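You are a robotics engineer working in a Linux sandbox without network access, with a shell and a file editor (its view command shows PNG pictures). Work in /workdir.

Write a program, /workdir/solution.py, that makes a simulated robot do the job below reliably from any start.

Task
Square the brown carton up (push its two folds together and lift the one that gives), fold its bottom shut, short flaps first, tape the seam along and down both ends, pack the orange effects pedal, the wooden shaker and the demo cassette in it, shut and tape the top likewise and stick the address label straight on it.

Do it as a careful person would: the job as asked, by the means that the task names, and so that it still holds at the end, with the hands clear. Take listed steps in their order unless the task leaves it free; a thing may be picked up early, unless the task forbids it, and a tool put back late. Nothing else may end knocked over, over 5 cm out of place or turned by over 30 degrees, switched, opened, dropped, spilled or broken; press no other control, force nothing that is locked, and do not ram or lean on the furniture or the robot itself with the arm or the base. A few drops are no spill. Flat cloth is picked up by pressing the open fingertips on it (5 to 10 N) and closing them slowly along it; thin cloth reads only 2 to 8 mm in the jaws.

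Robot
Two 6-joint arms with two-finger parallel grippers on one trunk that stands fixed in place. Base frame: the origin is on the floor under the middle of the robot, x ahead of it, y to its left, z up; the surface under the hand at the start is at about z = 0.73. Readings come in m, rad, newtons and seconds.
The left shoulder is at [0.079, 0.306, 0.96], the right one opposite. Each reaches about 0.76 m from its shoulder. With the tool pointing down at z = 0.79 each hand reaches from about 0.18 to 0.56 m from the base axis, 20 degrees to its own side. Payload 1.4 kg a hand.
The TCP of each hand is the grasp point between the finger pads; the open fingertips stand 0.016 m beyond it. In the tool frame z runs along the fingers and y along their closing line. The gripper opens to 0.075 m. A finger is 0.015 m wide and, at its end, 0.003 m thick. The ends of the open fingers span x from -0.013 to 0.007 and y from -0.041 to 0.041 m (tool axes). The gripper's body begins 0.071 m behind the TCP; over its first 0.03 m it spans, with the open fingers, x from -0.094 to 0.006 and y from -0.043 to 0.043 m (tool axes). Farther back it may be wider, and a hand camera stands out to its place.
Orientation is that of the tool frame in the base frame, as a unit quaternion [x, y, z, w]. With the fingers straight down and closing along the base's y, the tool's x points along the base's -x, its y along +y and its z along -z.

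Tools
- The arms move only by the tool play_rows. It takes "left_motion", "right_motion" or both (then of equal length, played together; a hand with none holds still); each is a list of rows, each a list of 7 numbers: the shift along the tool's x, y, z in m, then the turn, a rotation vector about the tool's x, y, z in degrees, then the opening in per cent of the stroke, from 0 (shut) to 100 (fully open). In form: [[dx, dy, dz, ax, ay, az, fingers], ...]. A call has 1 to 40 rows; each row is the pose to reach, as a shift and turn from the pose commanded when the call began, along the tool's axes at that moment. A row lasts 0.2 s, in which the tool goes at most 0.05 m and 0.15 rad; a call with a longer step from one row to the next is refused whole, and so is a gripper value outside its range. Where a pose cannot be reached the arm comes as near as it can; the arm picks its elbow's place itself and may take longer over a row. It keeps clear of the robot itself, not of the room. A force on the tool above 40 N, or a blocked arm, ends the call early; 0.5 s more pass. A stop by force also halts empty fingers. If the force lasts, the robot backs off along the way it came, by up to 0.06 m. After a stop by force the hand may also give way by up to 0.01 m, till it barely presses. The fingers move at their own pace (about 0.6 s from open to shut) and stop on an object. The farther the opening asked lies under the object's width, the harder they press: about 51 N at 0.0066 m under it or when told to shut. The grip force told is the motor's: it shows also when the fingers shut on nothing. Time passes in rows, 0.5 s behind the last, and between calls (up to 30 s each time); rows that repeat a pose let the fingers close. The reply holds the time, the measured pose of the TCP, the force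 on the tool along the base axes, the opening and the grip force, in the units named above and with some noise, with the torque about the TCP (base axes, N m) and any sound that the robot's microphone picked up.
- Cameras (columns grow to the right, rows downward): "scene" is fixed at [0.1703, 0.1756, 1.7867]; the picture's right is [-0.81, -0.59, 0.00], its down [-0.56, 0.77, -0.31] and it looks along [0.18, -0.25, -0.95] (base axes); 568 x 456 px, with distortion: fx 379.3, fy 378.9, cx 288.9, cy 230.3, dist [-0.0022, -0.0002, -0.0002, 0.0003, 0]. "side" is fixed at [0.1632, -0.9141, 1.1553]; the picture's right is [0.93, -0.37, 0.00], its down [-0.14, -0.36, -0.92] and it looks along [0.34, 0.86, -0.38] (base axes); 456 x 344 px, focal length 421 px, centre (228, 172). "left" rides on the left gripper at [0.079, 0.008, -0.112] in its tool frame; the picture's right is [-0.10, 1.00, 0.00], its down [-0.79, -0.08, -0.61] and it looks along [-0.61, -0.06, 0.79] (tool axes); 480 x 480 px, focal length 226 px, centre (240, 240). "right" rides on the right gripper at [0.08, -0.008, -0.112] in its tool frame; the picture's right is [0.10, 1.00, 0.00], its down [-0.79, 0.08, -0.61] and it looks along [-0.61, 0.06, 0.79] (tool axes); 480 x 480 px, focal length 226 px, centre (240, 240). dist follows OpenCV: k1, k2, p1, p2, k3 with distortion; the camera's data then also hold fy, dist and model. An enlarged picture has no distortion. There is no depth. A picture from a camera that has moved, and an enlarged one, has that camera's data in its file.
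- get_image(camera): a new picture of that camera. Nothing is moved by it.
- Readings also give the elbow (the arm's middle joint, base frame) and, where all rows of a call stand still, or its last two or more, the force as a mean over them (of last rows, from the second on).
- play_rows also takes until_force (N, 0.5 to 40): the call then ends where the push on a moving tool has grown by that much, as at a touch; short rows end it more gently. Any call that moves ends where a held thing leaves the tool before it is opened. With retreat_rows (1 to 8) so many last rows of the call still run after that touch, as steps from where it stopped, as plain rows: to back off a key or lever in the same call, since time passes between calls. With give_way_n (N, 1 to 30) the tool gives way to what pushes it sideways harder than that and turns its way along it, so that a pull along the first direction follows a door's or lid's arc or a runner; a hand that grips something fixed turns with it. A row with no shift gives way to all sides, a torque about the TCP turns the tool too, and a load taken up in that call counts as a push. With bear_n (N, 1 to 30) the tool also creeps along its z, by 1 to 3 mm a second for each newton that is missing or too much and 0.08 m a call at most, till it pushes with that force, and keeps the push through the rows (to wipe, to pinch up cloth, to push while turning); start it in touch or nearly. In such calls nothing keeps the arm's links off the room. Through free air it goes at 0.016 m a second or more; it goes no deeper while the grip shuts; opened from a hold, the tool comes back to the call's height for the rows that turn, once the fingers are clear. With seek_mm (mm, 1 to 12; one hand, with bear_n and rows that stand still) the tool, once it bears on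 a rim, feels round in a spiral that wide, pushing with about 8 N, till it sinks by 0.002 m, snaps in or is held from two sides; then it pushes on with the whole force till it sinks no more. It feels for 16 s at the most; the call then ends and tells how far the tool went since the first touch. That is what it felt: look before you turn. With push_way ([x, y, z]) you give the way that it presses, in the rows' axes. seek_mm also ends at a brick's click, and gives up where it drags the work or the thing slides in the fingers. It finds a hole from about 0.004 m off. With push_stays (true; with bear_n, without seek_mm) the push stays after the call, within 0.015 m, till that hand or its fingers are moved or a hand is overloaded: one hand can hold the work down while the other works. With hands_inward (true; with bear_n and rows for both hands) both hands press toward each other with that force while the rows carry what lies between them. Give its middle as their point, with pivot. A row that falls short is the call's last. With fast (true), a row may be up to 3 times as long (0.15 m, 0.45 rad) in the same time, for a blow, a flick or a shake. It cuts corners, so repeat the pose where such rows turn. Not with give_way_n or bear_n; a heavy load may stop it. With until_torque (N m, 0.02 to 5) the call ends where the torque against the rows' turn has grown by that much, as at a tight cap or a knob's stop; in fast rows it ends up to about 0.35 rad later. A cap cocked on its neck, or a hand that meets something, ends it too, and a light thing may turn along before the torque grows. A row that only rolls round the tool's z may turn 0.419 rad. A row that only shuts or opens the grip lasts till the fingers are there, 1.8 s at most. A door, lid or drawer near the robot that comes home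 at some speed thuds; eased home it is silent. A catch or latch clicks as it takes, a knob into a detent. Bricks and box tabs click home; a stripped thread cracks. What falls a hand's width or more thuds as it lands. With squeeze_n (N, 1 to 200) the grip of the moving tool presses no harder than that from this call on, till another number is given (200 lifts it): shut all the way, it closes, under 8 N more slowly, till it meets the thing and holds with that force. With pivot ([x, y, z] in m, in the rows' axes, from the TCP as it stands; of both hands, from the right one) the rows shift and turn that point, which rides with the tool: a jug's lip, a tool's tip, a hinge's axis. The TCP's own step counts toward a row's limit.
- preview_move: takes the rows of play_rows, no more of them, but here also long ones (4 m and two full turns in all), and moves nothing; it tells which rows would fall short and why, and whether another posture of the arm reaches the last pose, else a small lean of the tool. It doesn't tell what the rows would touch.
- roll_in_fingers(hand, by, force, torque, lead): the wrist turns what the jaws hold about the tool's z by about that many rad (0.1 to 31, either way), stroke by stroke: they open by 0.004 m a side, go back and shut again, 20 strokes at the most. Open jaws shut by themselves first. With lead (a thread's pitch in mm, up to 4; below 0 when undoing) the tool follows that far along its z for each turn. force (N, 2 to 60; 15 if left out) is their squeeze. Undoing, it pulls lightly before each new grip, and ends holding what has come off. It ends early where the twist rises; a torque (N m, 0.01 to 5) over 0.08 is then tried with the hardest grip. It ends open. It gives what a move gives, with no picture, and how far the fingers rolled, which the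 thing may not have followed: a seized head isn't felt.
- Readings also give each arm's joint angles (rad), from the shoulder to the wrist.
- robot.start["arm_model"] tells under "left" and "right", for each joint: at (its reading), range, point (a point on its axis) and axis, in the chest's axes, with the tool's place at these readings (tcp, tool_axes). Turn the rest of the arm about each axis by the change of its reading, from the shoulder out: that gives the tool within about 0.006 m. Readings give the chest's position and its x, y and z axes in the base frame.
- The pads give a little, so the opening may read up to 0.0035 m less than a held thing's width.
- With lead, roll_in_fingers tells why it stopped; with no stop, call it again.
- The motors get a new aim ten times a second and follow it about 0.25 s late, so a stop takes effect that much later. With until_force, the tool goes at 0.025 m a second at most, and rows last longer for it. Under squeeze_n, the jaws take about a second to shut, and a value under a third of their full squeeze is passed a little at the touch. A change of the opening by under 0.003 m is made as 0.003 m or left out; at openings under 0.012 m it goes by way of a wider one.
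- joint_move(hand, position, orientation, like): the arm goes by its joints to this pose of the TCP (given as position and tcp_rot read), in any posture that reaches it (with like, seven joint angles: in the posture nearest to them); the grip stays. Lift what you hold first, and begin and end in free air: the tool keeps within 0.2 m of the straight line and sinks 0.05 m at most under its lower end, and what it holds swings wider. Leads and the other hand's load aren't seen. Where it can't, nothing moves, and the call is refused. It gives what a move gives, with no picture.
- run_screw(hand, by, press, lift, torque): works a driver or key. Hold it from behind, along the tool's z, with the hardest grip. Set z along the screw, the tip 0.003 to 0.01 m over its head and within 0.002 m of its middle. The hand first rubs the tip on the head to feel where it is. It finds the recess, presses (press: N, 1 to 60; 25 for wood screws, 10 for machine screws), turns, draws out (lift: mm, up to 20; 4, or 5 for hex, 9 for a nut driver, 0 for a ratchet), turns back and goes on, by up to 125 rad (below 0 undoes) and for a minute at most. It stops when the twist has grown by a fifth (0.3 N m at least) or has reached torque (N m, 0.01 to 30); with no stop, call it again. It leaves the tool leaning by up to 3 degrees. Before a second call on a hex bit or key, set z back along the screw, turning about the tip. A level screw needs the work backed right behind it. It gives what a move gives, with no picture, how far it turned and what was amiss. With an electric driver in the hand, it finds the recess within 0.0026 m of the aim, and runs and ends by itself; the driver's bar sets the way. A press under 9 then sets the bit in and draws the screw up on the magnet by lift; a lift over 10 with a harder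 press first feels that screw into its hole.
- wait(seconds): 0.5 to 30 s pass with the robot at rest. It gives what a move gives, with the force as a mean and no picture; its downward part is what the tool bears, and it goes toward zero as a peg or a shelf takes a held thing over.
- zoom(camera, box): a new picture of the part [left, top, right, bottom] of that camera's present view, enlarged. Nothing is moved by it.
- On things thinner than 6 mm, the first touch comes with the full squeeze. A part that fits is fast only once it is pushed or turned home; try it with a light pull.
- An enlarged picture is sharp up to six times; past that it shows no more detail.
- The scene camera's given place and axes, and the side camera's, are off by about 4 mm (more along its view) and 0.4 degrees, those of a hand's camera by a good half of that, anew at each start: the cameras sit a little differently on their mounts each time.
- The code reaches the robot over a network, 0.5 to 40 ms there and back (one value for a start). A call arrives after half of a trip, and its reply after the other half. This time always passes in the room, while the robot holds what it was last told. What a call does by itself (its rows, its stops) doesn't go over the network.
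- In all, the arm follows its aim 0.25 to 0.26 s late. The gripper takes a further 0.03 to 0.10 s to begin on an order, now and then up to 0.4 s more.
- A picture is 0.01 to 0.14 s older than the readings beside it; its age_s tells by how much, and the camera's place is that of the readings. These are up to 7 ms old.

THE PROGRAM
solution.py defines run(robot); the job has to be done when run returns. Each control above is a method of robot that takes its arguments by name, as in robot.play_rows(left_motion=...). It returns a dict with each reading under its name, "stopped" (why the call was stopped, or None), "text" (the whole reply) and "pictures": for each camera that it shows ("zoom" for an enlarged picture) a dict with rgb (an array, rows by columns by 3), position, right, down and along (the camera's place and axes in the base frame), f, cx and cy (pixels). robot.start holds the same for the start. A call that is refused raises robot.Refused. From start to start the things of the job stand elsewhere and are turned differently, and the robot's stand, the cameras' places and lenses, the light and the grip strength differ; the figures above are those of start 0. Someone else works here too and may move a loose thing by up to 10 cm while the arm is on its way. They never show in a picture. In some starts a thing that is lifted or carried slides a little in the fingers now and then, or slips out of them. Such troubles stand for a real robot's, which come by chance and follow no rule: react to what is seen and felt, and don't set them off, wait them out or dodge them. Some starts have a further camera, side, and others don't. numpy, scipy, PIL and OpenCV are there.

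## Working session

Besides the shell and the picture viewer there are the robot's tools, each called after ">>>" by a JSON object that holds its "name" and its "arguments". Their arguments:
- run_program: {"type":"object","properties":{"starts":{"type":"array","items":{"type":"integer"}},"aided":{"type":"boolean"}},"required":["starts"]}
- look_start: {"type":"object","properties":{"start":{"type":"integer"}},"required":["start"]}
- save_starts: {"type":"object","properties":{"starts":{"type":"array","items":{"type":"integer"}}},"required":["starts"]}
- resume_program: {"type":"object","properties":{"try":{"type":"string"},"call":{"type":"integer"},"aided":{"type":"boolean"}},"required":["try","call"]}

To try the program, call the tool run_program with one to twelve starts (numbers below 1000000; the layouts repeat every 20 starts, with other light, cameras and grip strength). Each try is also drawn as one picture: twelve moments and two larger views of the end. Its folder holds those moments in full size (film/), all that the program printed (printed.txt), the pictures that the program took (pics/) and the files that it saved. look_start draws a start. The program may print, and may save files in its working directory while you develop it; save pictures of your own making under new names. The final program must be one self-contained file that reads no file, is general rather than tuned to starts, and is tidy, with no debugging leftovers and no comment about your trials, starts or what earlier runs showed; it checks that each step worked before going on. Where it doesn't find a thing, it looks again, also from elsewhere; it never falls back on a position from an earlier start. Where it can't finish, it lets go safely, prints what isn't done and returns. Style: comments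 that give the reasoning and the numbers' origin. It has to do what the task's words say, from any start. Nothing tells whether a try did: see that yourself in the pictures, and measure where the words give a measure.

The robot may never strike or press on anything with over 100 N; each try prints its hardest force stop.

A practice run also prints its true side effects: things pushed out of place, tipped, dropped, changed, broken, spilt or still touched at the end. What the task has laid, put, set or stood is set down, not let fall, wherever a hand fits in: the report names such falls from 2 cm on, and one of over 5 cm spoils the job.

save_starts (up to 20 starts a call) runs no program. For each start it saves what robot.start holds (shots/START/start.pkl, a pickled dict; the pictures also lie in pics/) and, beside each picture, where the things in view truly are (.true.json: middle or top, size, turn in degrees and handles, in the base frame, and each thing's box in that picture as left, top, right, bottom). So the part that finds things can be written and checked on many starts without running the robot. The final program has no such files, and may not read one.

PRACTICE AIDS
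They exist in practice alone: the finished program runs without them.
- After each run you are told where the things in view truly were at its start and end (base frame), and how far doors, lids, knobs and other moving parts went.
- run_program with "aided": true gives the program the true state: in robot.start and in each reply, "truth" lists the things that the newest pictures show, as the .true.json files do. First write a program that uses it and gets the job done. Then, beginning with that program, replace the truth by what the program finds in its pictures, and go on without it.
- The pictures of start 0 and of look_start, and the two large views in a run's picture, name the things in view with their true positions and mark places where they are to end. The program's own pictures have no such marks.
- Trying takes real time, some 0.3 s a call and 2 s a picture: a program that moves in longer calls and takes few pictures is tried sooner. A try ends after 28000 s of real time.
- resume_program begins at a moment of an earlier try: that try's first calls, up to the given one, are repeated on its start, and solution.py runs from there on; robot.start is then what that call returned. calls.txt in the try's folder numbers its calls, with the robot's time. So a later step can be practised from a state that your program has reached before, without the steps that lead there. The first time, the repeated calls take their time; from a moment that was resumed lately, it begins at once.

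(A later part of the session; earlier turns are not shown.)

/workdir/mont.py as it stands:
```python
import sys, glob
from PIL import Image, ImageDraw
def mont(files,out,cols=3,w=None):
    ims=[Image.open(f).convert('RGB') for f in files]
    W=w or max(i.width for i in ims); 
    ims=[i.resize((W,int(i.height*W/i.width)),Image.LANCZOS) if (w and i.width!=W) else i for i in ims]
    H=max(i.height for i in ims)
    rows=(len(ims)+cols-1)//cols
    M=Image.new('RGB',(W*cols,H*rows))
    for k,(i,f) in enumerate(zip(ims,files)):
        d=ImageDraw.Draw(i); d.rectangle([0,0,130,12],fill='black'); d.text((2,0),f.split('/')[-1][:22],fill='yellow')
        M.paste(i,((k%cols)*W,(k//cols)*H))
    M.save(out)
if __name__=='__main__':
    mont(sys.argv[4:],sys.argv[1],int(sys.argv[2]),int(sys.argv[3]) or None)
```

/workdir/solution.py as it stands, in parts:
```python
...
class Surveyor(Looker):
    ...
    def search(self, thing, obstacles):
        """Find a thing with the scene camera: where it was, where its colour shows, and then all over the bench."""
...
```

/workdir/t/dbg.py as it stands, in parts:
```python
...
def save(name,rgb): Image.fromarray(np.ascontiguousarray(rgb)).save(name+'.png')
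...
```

```bash
cd /workdir; sed -n '/def seal/,$p' src/m_tape.py | cut -c1-190 | head -120
```

```text
    def seal(self):
        """Tape the seam, and once more if there are bare places."""
        strips = 0
        while not (self.carton.flaps.min() == 90 and self.taped()):
            strips += 1
            if strips > 4:
                raise Failed("the tape does not cover the seam")
            try:
                self.tape()
            except Slipped:
                self.lift_off("left")
                self.lost("right")
            self.track()

    def seam_contrast(self):
        seam = self.carton.frame(xyz(np.linspace(-0.097, 0.097, 17), 0, self.carton.top()))
        across = self.carton.frame.R[:, 1]
        sides = np.vstack([seam + 0.045 * across, seam - 0.045 * across])
        self.clear_view(sides, self.obstacles())
        return tape_contrast(self.look("scene", sides), seam, across)

    def taped(self):
        """Whether there is tape on the whole seam, and 40 mm down both ends."""
        frame, seam = self.carton.frame, self.seam_contrast()
        if seam[:, 1].min() < -8 and np.median(seam[:, 0]) < 0.7:  # the dark inside shows: the flaps have sprung up again
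            self.carton.reshape(flaps=sprung(vec(*FOLDS)))
            return False
        self.tape_look, shown = np.median(seam, 0), list(seam)
        for hand, side in SIDE.items():
            leg = frame(xyz(side * (LONG + CARD / 2), 0, self.carton.top() - vec(0.034, 0.04, 0.046)))
            self.face(hand, leg.mean(0), side * frame.R[:, 0])
            # An end may lie in deep shade, where a third of the contrast has to do; the mean takes the grain out.
            contrast = tape_contrast(self.look(hand), leg, frame.R[:, 1])
            shown += [3 * contrast.mean(0)] if len(contrast) else []
            self.park(hand, self.obstacles(), np.vstack(self.carton.shape()))
        return all(np.abs(contrast).max() > 1 for contrast in shown)

    def tape(self):
        carton, gun = self.carton, self.things["tape gun"]
        top = carton.top()
        stations, swept = self.strip_room(Pose.stack([carton.frame]), top)
        self.arrange(stations, 0.0, swept, tool=gun)
        self.park("left", self.obstacles())
        self.fetch(gun)
        tool = self.held["right"][1]
        self.travel("right", self.bearing_load("right", gun_at(carton.frame, top, -END - 0.04, 0, -10) * tool), self.obstacles(), 0.15)
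        self.check_hold("right")
        self.hold_shut(top)
        self.first_end(top)
        # The tape keeps the flaps shut from here on, and the roller's own pressure keeps the carton in its place.
        carton.reshape(flaps=np.full(4, 90.0), colours=("card", "tape"))
        self.lift_off("left", -0.5 * carton.frame.R[:, 0])
        self.move({"left": [0.0]})
        self.park("left", self.obstacles() + [Cloud("gun", swept[0])])
        self.second_end(top)
        self.lift_off("left")
        self.park("left", self.obstacles(), np.vstack(carton.shape()))
        self.put_back("right")

    def hold_shut(self, top):
        """Press both long flaps down with the left hand, which also keeps the carton from sliding under the roller.

        Each flap takes 6.5 N near its edge. The less the hand leans, the harder it can press.
        """
        carton = self.carton
        lean, yaw = grid(np.arange(20, 66, 5), np.arange(-30, 31, 10))
        poses = holding(carton.frame, top, lean, yaw)
        ease = self.rate([("left", poses.moved(rise * UP), 0.06, [carton.body()]) for rise in (0, 0.08)], self.obstacles(carton)[1:])
        pose = poses[int((np.minimum(5 * ease, 1) - np.abs(yaw) / 100 - lean / 30).argmax())]
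        log("holder", round(ease.max(), 2), np.round(pose.R[:, 2] @ carton.frame.R, 2))  #D
        push = 0.25 * carton.frame.R[:, 0] - UP
        self.reach("left", pose.moved(0.08 * UP), 0.06)
        self.move({"left": [pose.moved(0.045 * UP), self.pressing("left", pose.moved(0.02 * UP), 8 * push), 0.04]}, speed=0.06, hold=2)
        log("flaps hold it up", np.round(1000 * (self.tip("left")[2] - BENCH - top)), np.round(carton.flaps))  #D
        # Two folded flaps hold the hand up by 11 to 17 mm; one that it has missed is still too upright.
        if carton.flaps.min() < 90 and self.tip("left")[2] - BENCH - top < 0.007:
            self.lift_off("left")
            self.doubt(3)
            raise Failed("a flap stands open")
        lag = LAG
        for _ in range(5):
            # A hand that the flaps still hold up lags by that much more; one that is taken for blocked stops pressing.
            high = max(self.tip("left")[2] - BENCH - top, 0)
            if self.move({"left": self.pressing("left", pose.moved(high * UP), 16 * push, lag)}, speed=0.04, hold=2):
                lag -= 0.008
            elif high < 0.005:
                break
        if not -0.015 < self.tip("left")[2] - BENCH - top < 0.012:
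            self.lift_off("left")
            raise Failed("the flaps can't be held shut")
        peek(self, f"held {carton.frame.inv()(self.tip('left'))} {self.force('left')}")  #D

    def roller(self, top):
        """Where the roller is: along the seam, and over the top."""
        x, _, z = self.carton.frame.inv()((self.pose("right") * self.held["right"][1].inv())(ROLLER))
        return -x, z - top

    def roll(self, top, along, up, pitch, forward=0.0, down=0.0, hold=1):
        """Bring the roller to a place and have it push there with these forces; returns where it has got to."""
        frame, tool = self.carton.frame, self.held["right"][1]
        gun = gun_at(frame, top, along, up, pitch)
        command = self.bearing_load("right", gun * tool, (-forward * frame.R[:, 0] - down * UP, gun(ROLLER)))
        self.move({"right": command}, speed=0.04, spin=15, hold=hold)
        self.check_hold("right")
        log(now(self), "roll", np.round([along * 1000, up * 1000, pitch, forward, down]), np.round(1000 * frame.inv()((self.pose("right") * tool.inv())(ROLLER)) * (-1, 1, 1) - (0, 0, 1000 * 
        return self.roller(top)

    def first_end(self, top):
        """Roll the tape up the right end and onto the top."""
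        self.roll(top, *strip(top)[0])
        # Where the roller meets the wall tells where the carton is, as the gun lies in the hand.
        wall = -END
        self.carton.frame *= Pose((wall - self.roll(top, wall + 0.002, -LEG, -10, 2.5, hold=2)[0], 0, 0))
        slid = 0.0
        for up, force in ((-LEG, STICK + 1.5), (0, STICK + 0.5)):  # the tape's end has to take hold
            # The wall and the arm give 3 mm; more than that is the carton sliding on, unless the roller is over the edge.
            along, up = self.roll(top, wall, up, -10, force)
            more = max(along - wall - 0.007, 0) * (up < 0.003)
            self.carton.frame, slid = self.carton.frame * Pose((-more, 0, 0)), slid + more
        peek(self, "leg", self.carton.frame(LONG, 0, top - 0.03), 0.09)  #D
```

```bash
cd /workdir; python3 - <<'E'
import glob,re,json
from PIL import Image, ImageDraw
tiles=[]
for s in range(113,124):
    d=f'runs/120_start{s}'
    z=sorted(glob.glob(d+'/pics/*_zoom.png'),key=lambda p:int(re.search(r'/(\d+)_zoom',p).group(1)))
    last=sorted(glob.glob(d+'/film/*.png'))[-1]
    print(s,[p.split('/')[-1] for p in z[-7:]],Image.open(last).size)
    tiles.append((s,Image.open(last).convert('RGB')))
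W,H=500,400
im=Image.new('RGB',(W*4,H*3))
for k,(s,t) in enumerate(tiles):
    im.paste(t.resize((W,H)),(k%4*W,k//4*H)); ImageDraw.Draw(im).text((k%4*W+4,k//4*H+4),str(s),fill='yellow')
im.save('/tmp/endsB.png')
E
P=runs/120_start112/pics; python3 mont.py /tmp/m112.png 4 380 $P/091_right.png $P/105_zoom.png $P/112_right.png $P/124_zoom.png $P/369_zoom.png $P/375_right.png runs/120_start112/film/10_698s.png runs/120_start112/film/11_809s.png; cmp solution.py runs/120_start123/solution.py && echo same
```

```text
113 ['695_zoom.png', '697_zoom.png', '698_zoom.png', '705_zoom.png', '706_zoom.png', '719_zoom.png', '720_zoom.png'] (640, 400)
114 ['638_zoom.png', '671_zoom.png', '672_zoom.png', '674_zoom.png', '675_zoom.png', '693_zoom.png', '694_zoom.png'] (640, 400)
115 ['662_zoom.png', '695_zoom.png', '696_zoom.png', '698_zoom.png', '699_zoom.png', '715_zoom.png', '716_zoom.png'] (640, 400)
116 ['766_zoom.png', '799_zoom.png', '800_zoom.png', '802_zoom.png', '803_zoom.png', '818_zoom.png', '819_zoom.png'] (640, 400)
117 ['620_zoom.png', '653_zoom.png', '654_zoom.png', '656_zoom.png', '657_zoom.png', '674_zoom.png', '675_zoom.png'] (640, 400)
118 ['709_zoom.png', '710_zoom.png', '711_zoom.png', '719_zoom.png', '720_zoom.png', '734_zoom.png', '735_zoom.png'] (640, 400)
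119 ['630_zoom.png', '663_zoom.png', '664_zoom.png', '666_zoom.png', '667_zoom.png', '683_zoom.png', '684_zoom.png'] (640, 400)
120 ['713_zoom.png', '746_zoom.png', '747_zoom.png', '748_zoom.png', '749_zoom.png', '765_zoom.png', '766_zoom.png'] (640, 400)
121 ['642_zoom.png', '676_zoom.png', '677_zoom.png', '679_zoom.png', '680_zoom.png', '697_zoom.png', '698_zoom.png'] (640, 400)
122 ['762_zoom.png', '763_zoom.png', '764_zoom.png', '771_zoom.png', '772_zoom.png', '786_zoom.png', '787_zoom.png'] (640, 400)
123 ['684_zoom.png', '717_zoom.png', '718_zoom.png', '720_zoom.png', '721_zoom.png', '739_zoom.png', '740_zoom.png'] (640, 400)
same
```

View /tmp/endsB.png

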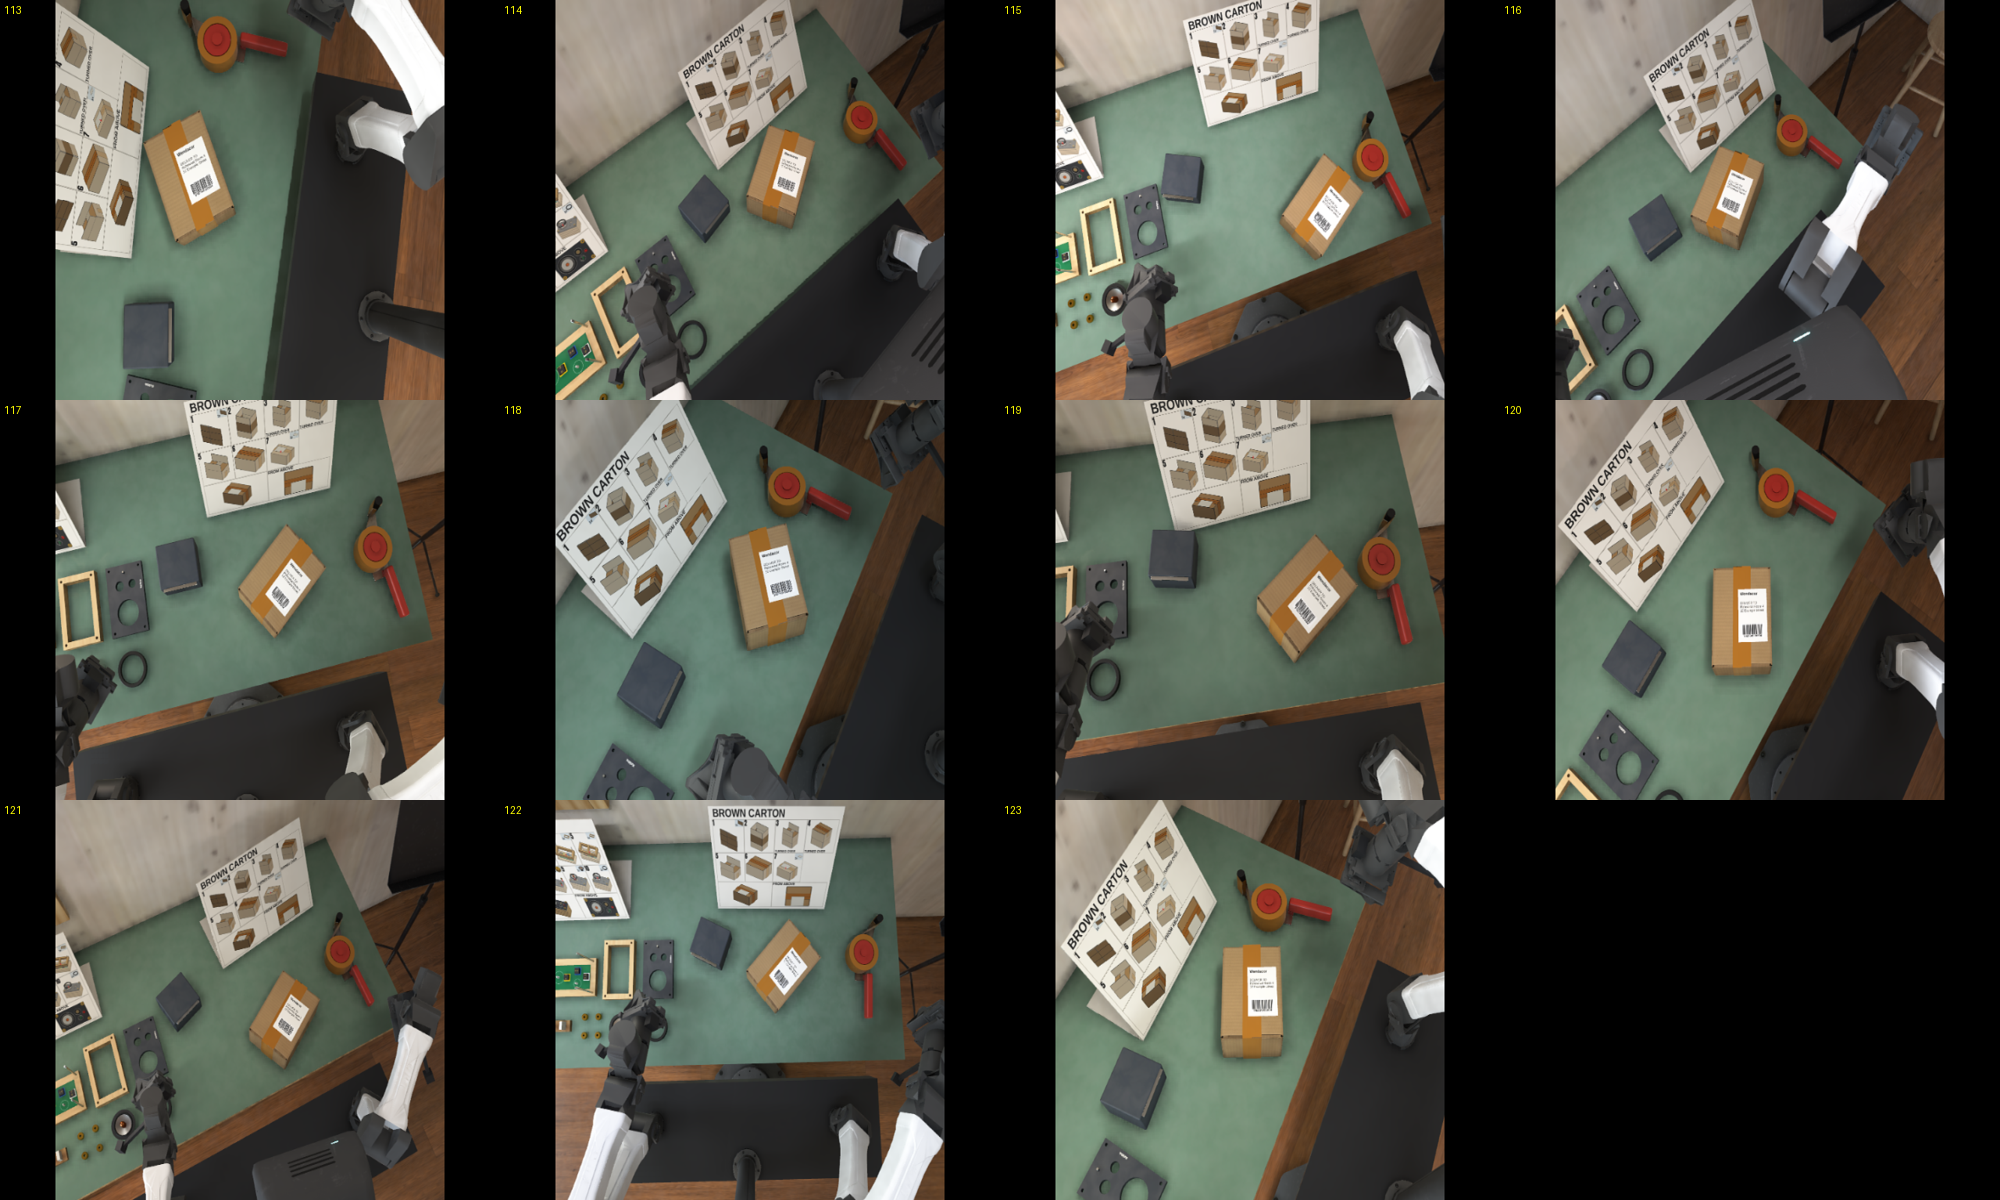

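View /tmp/m112.png

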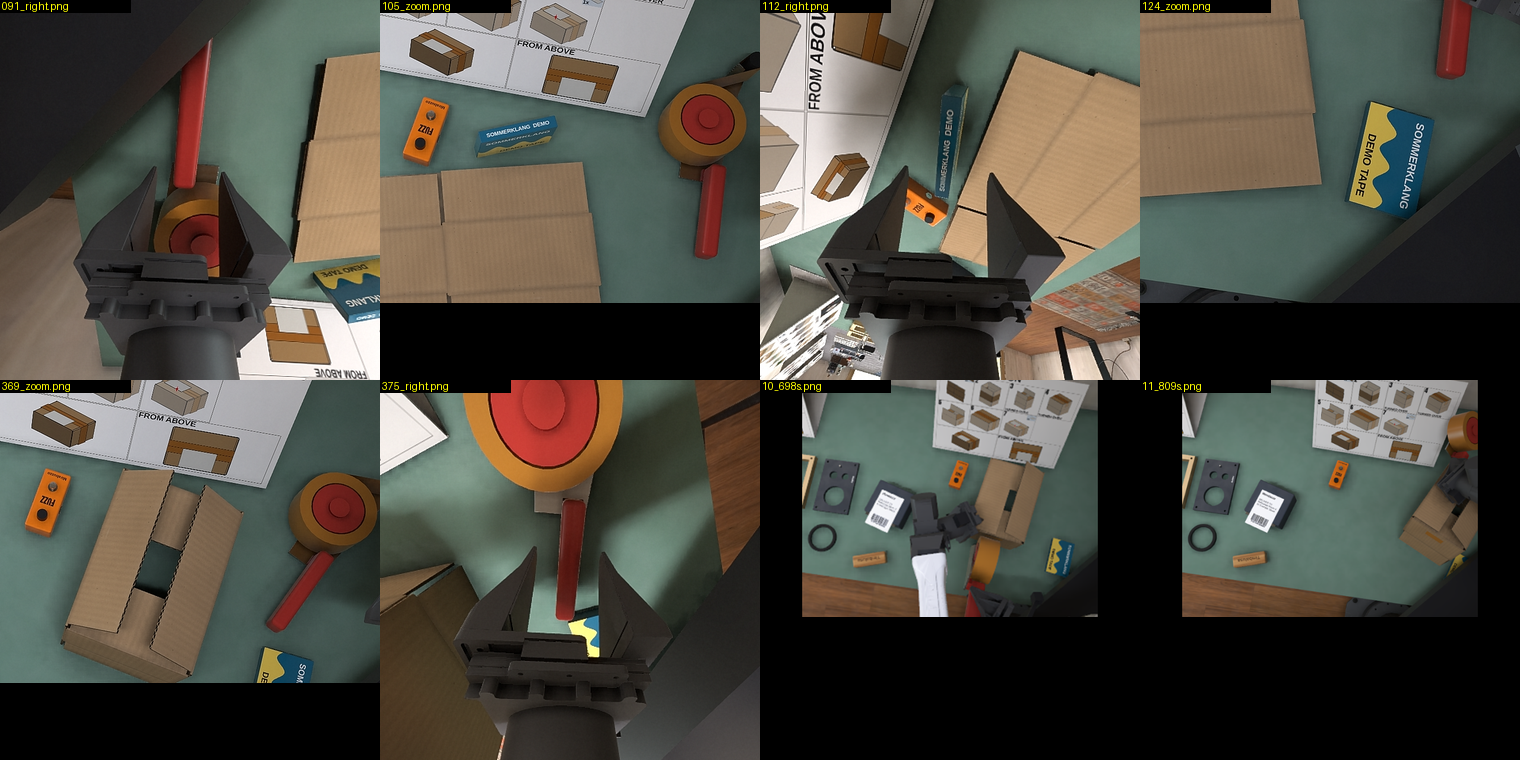

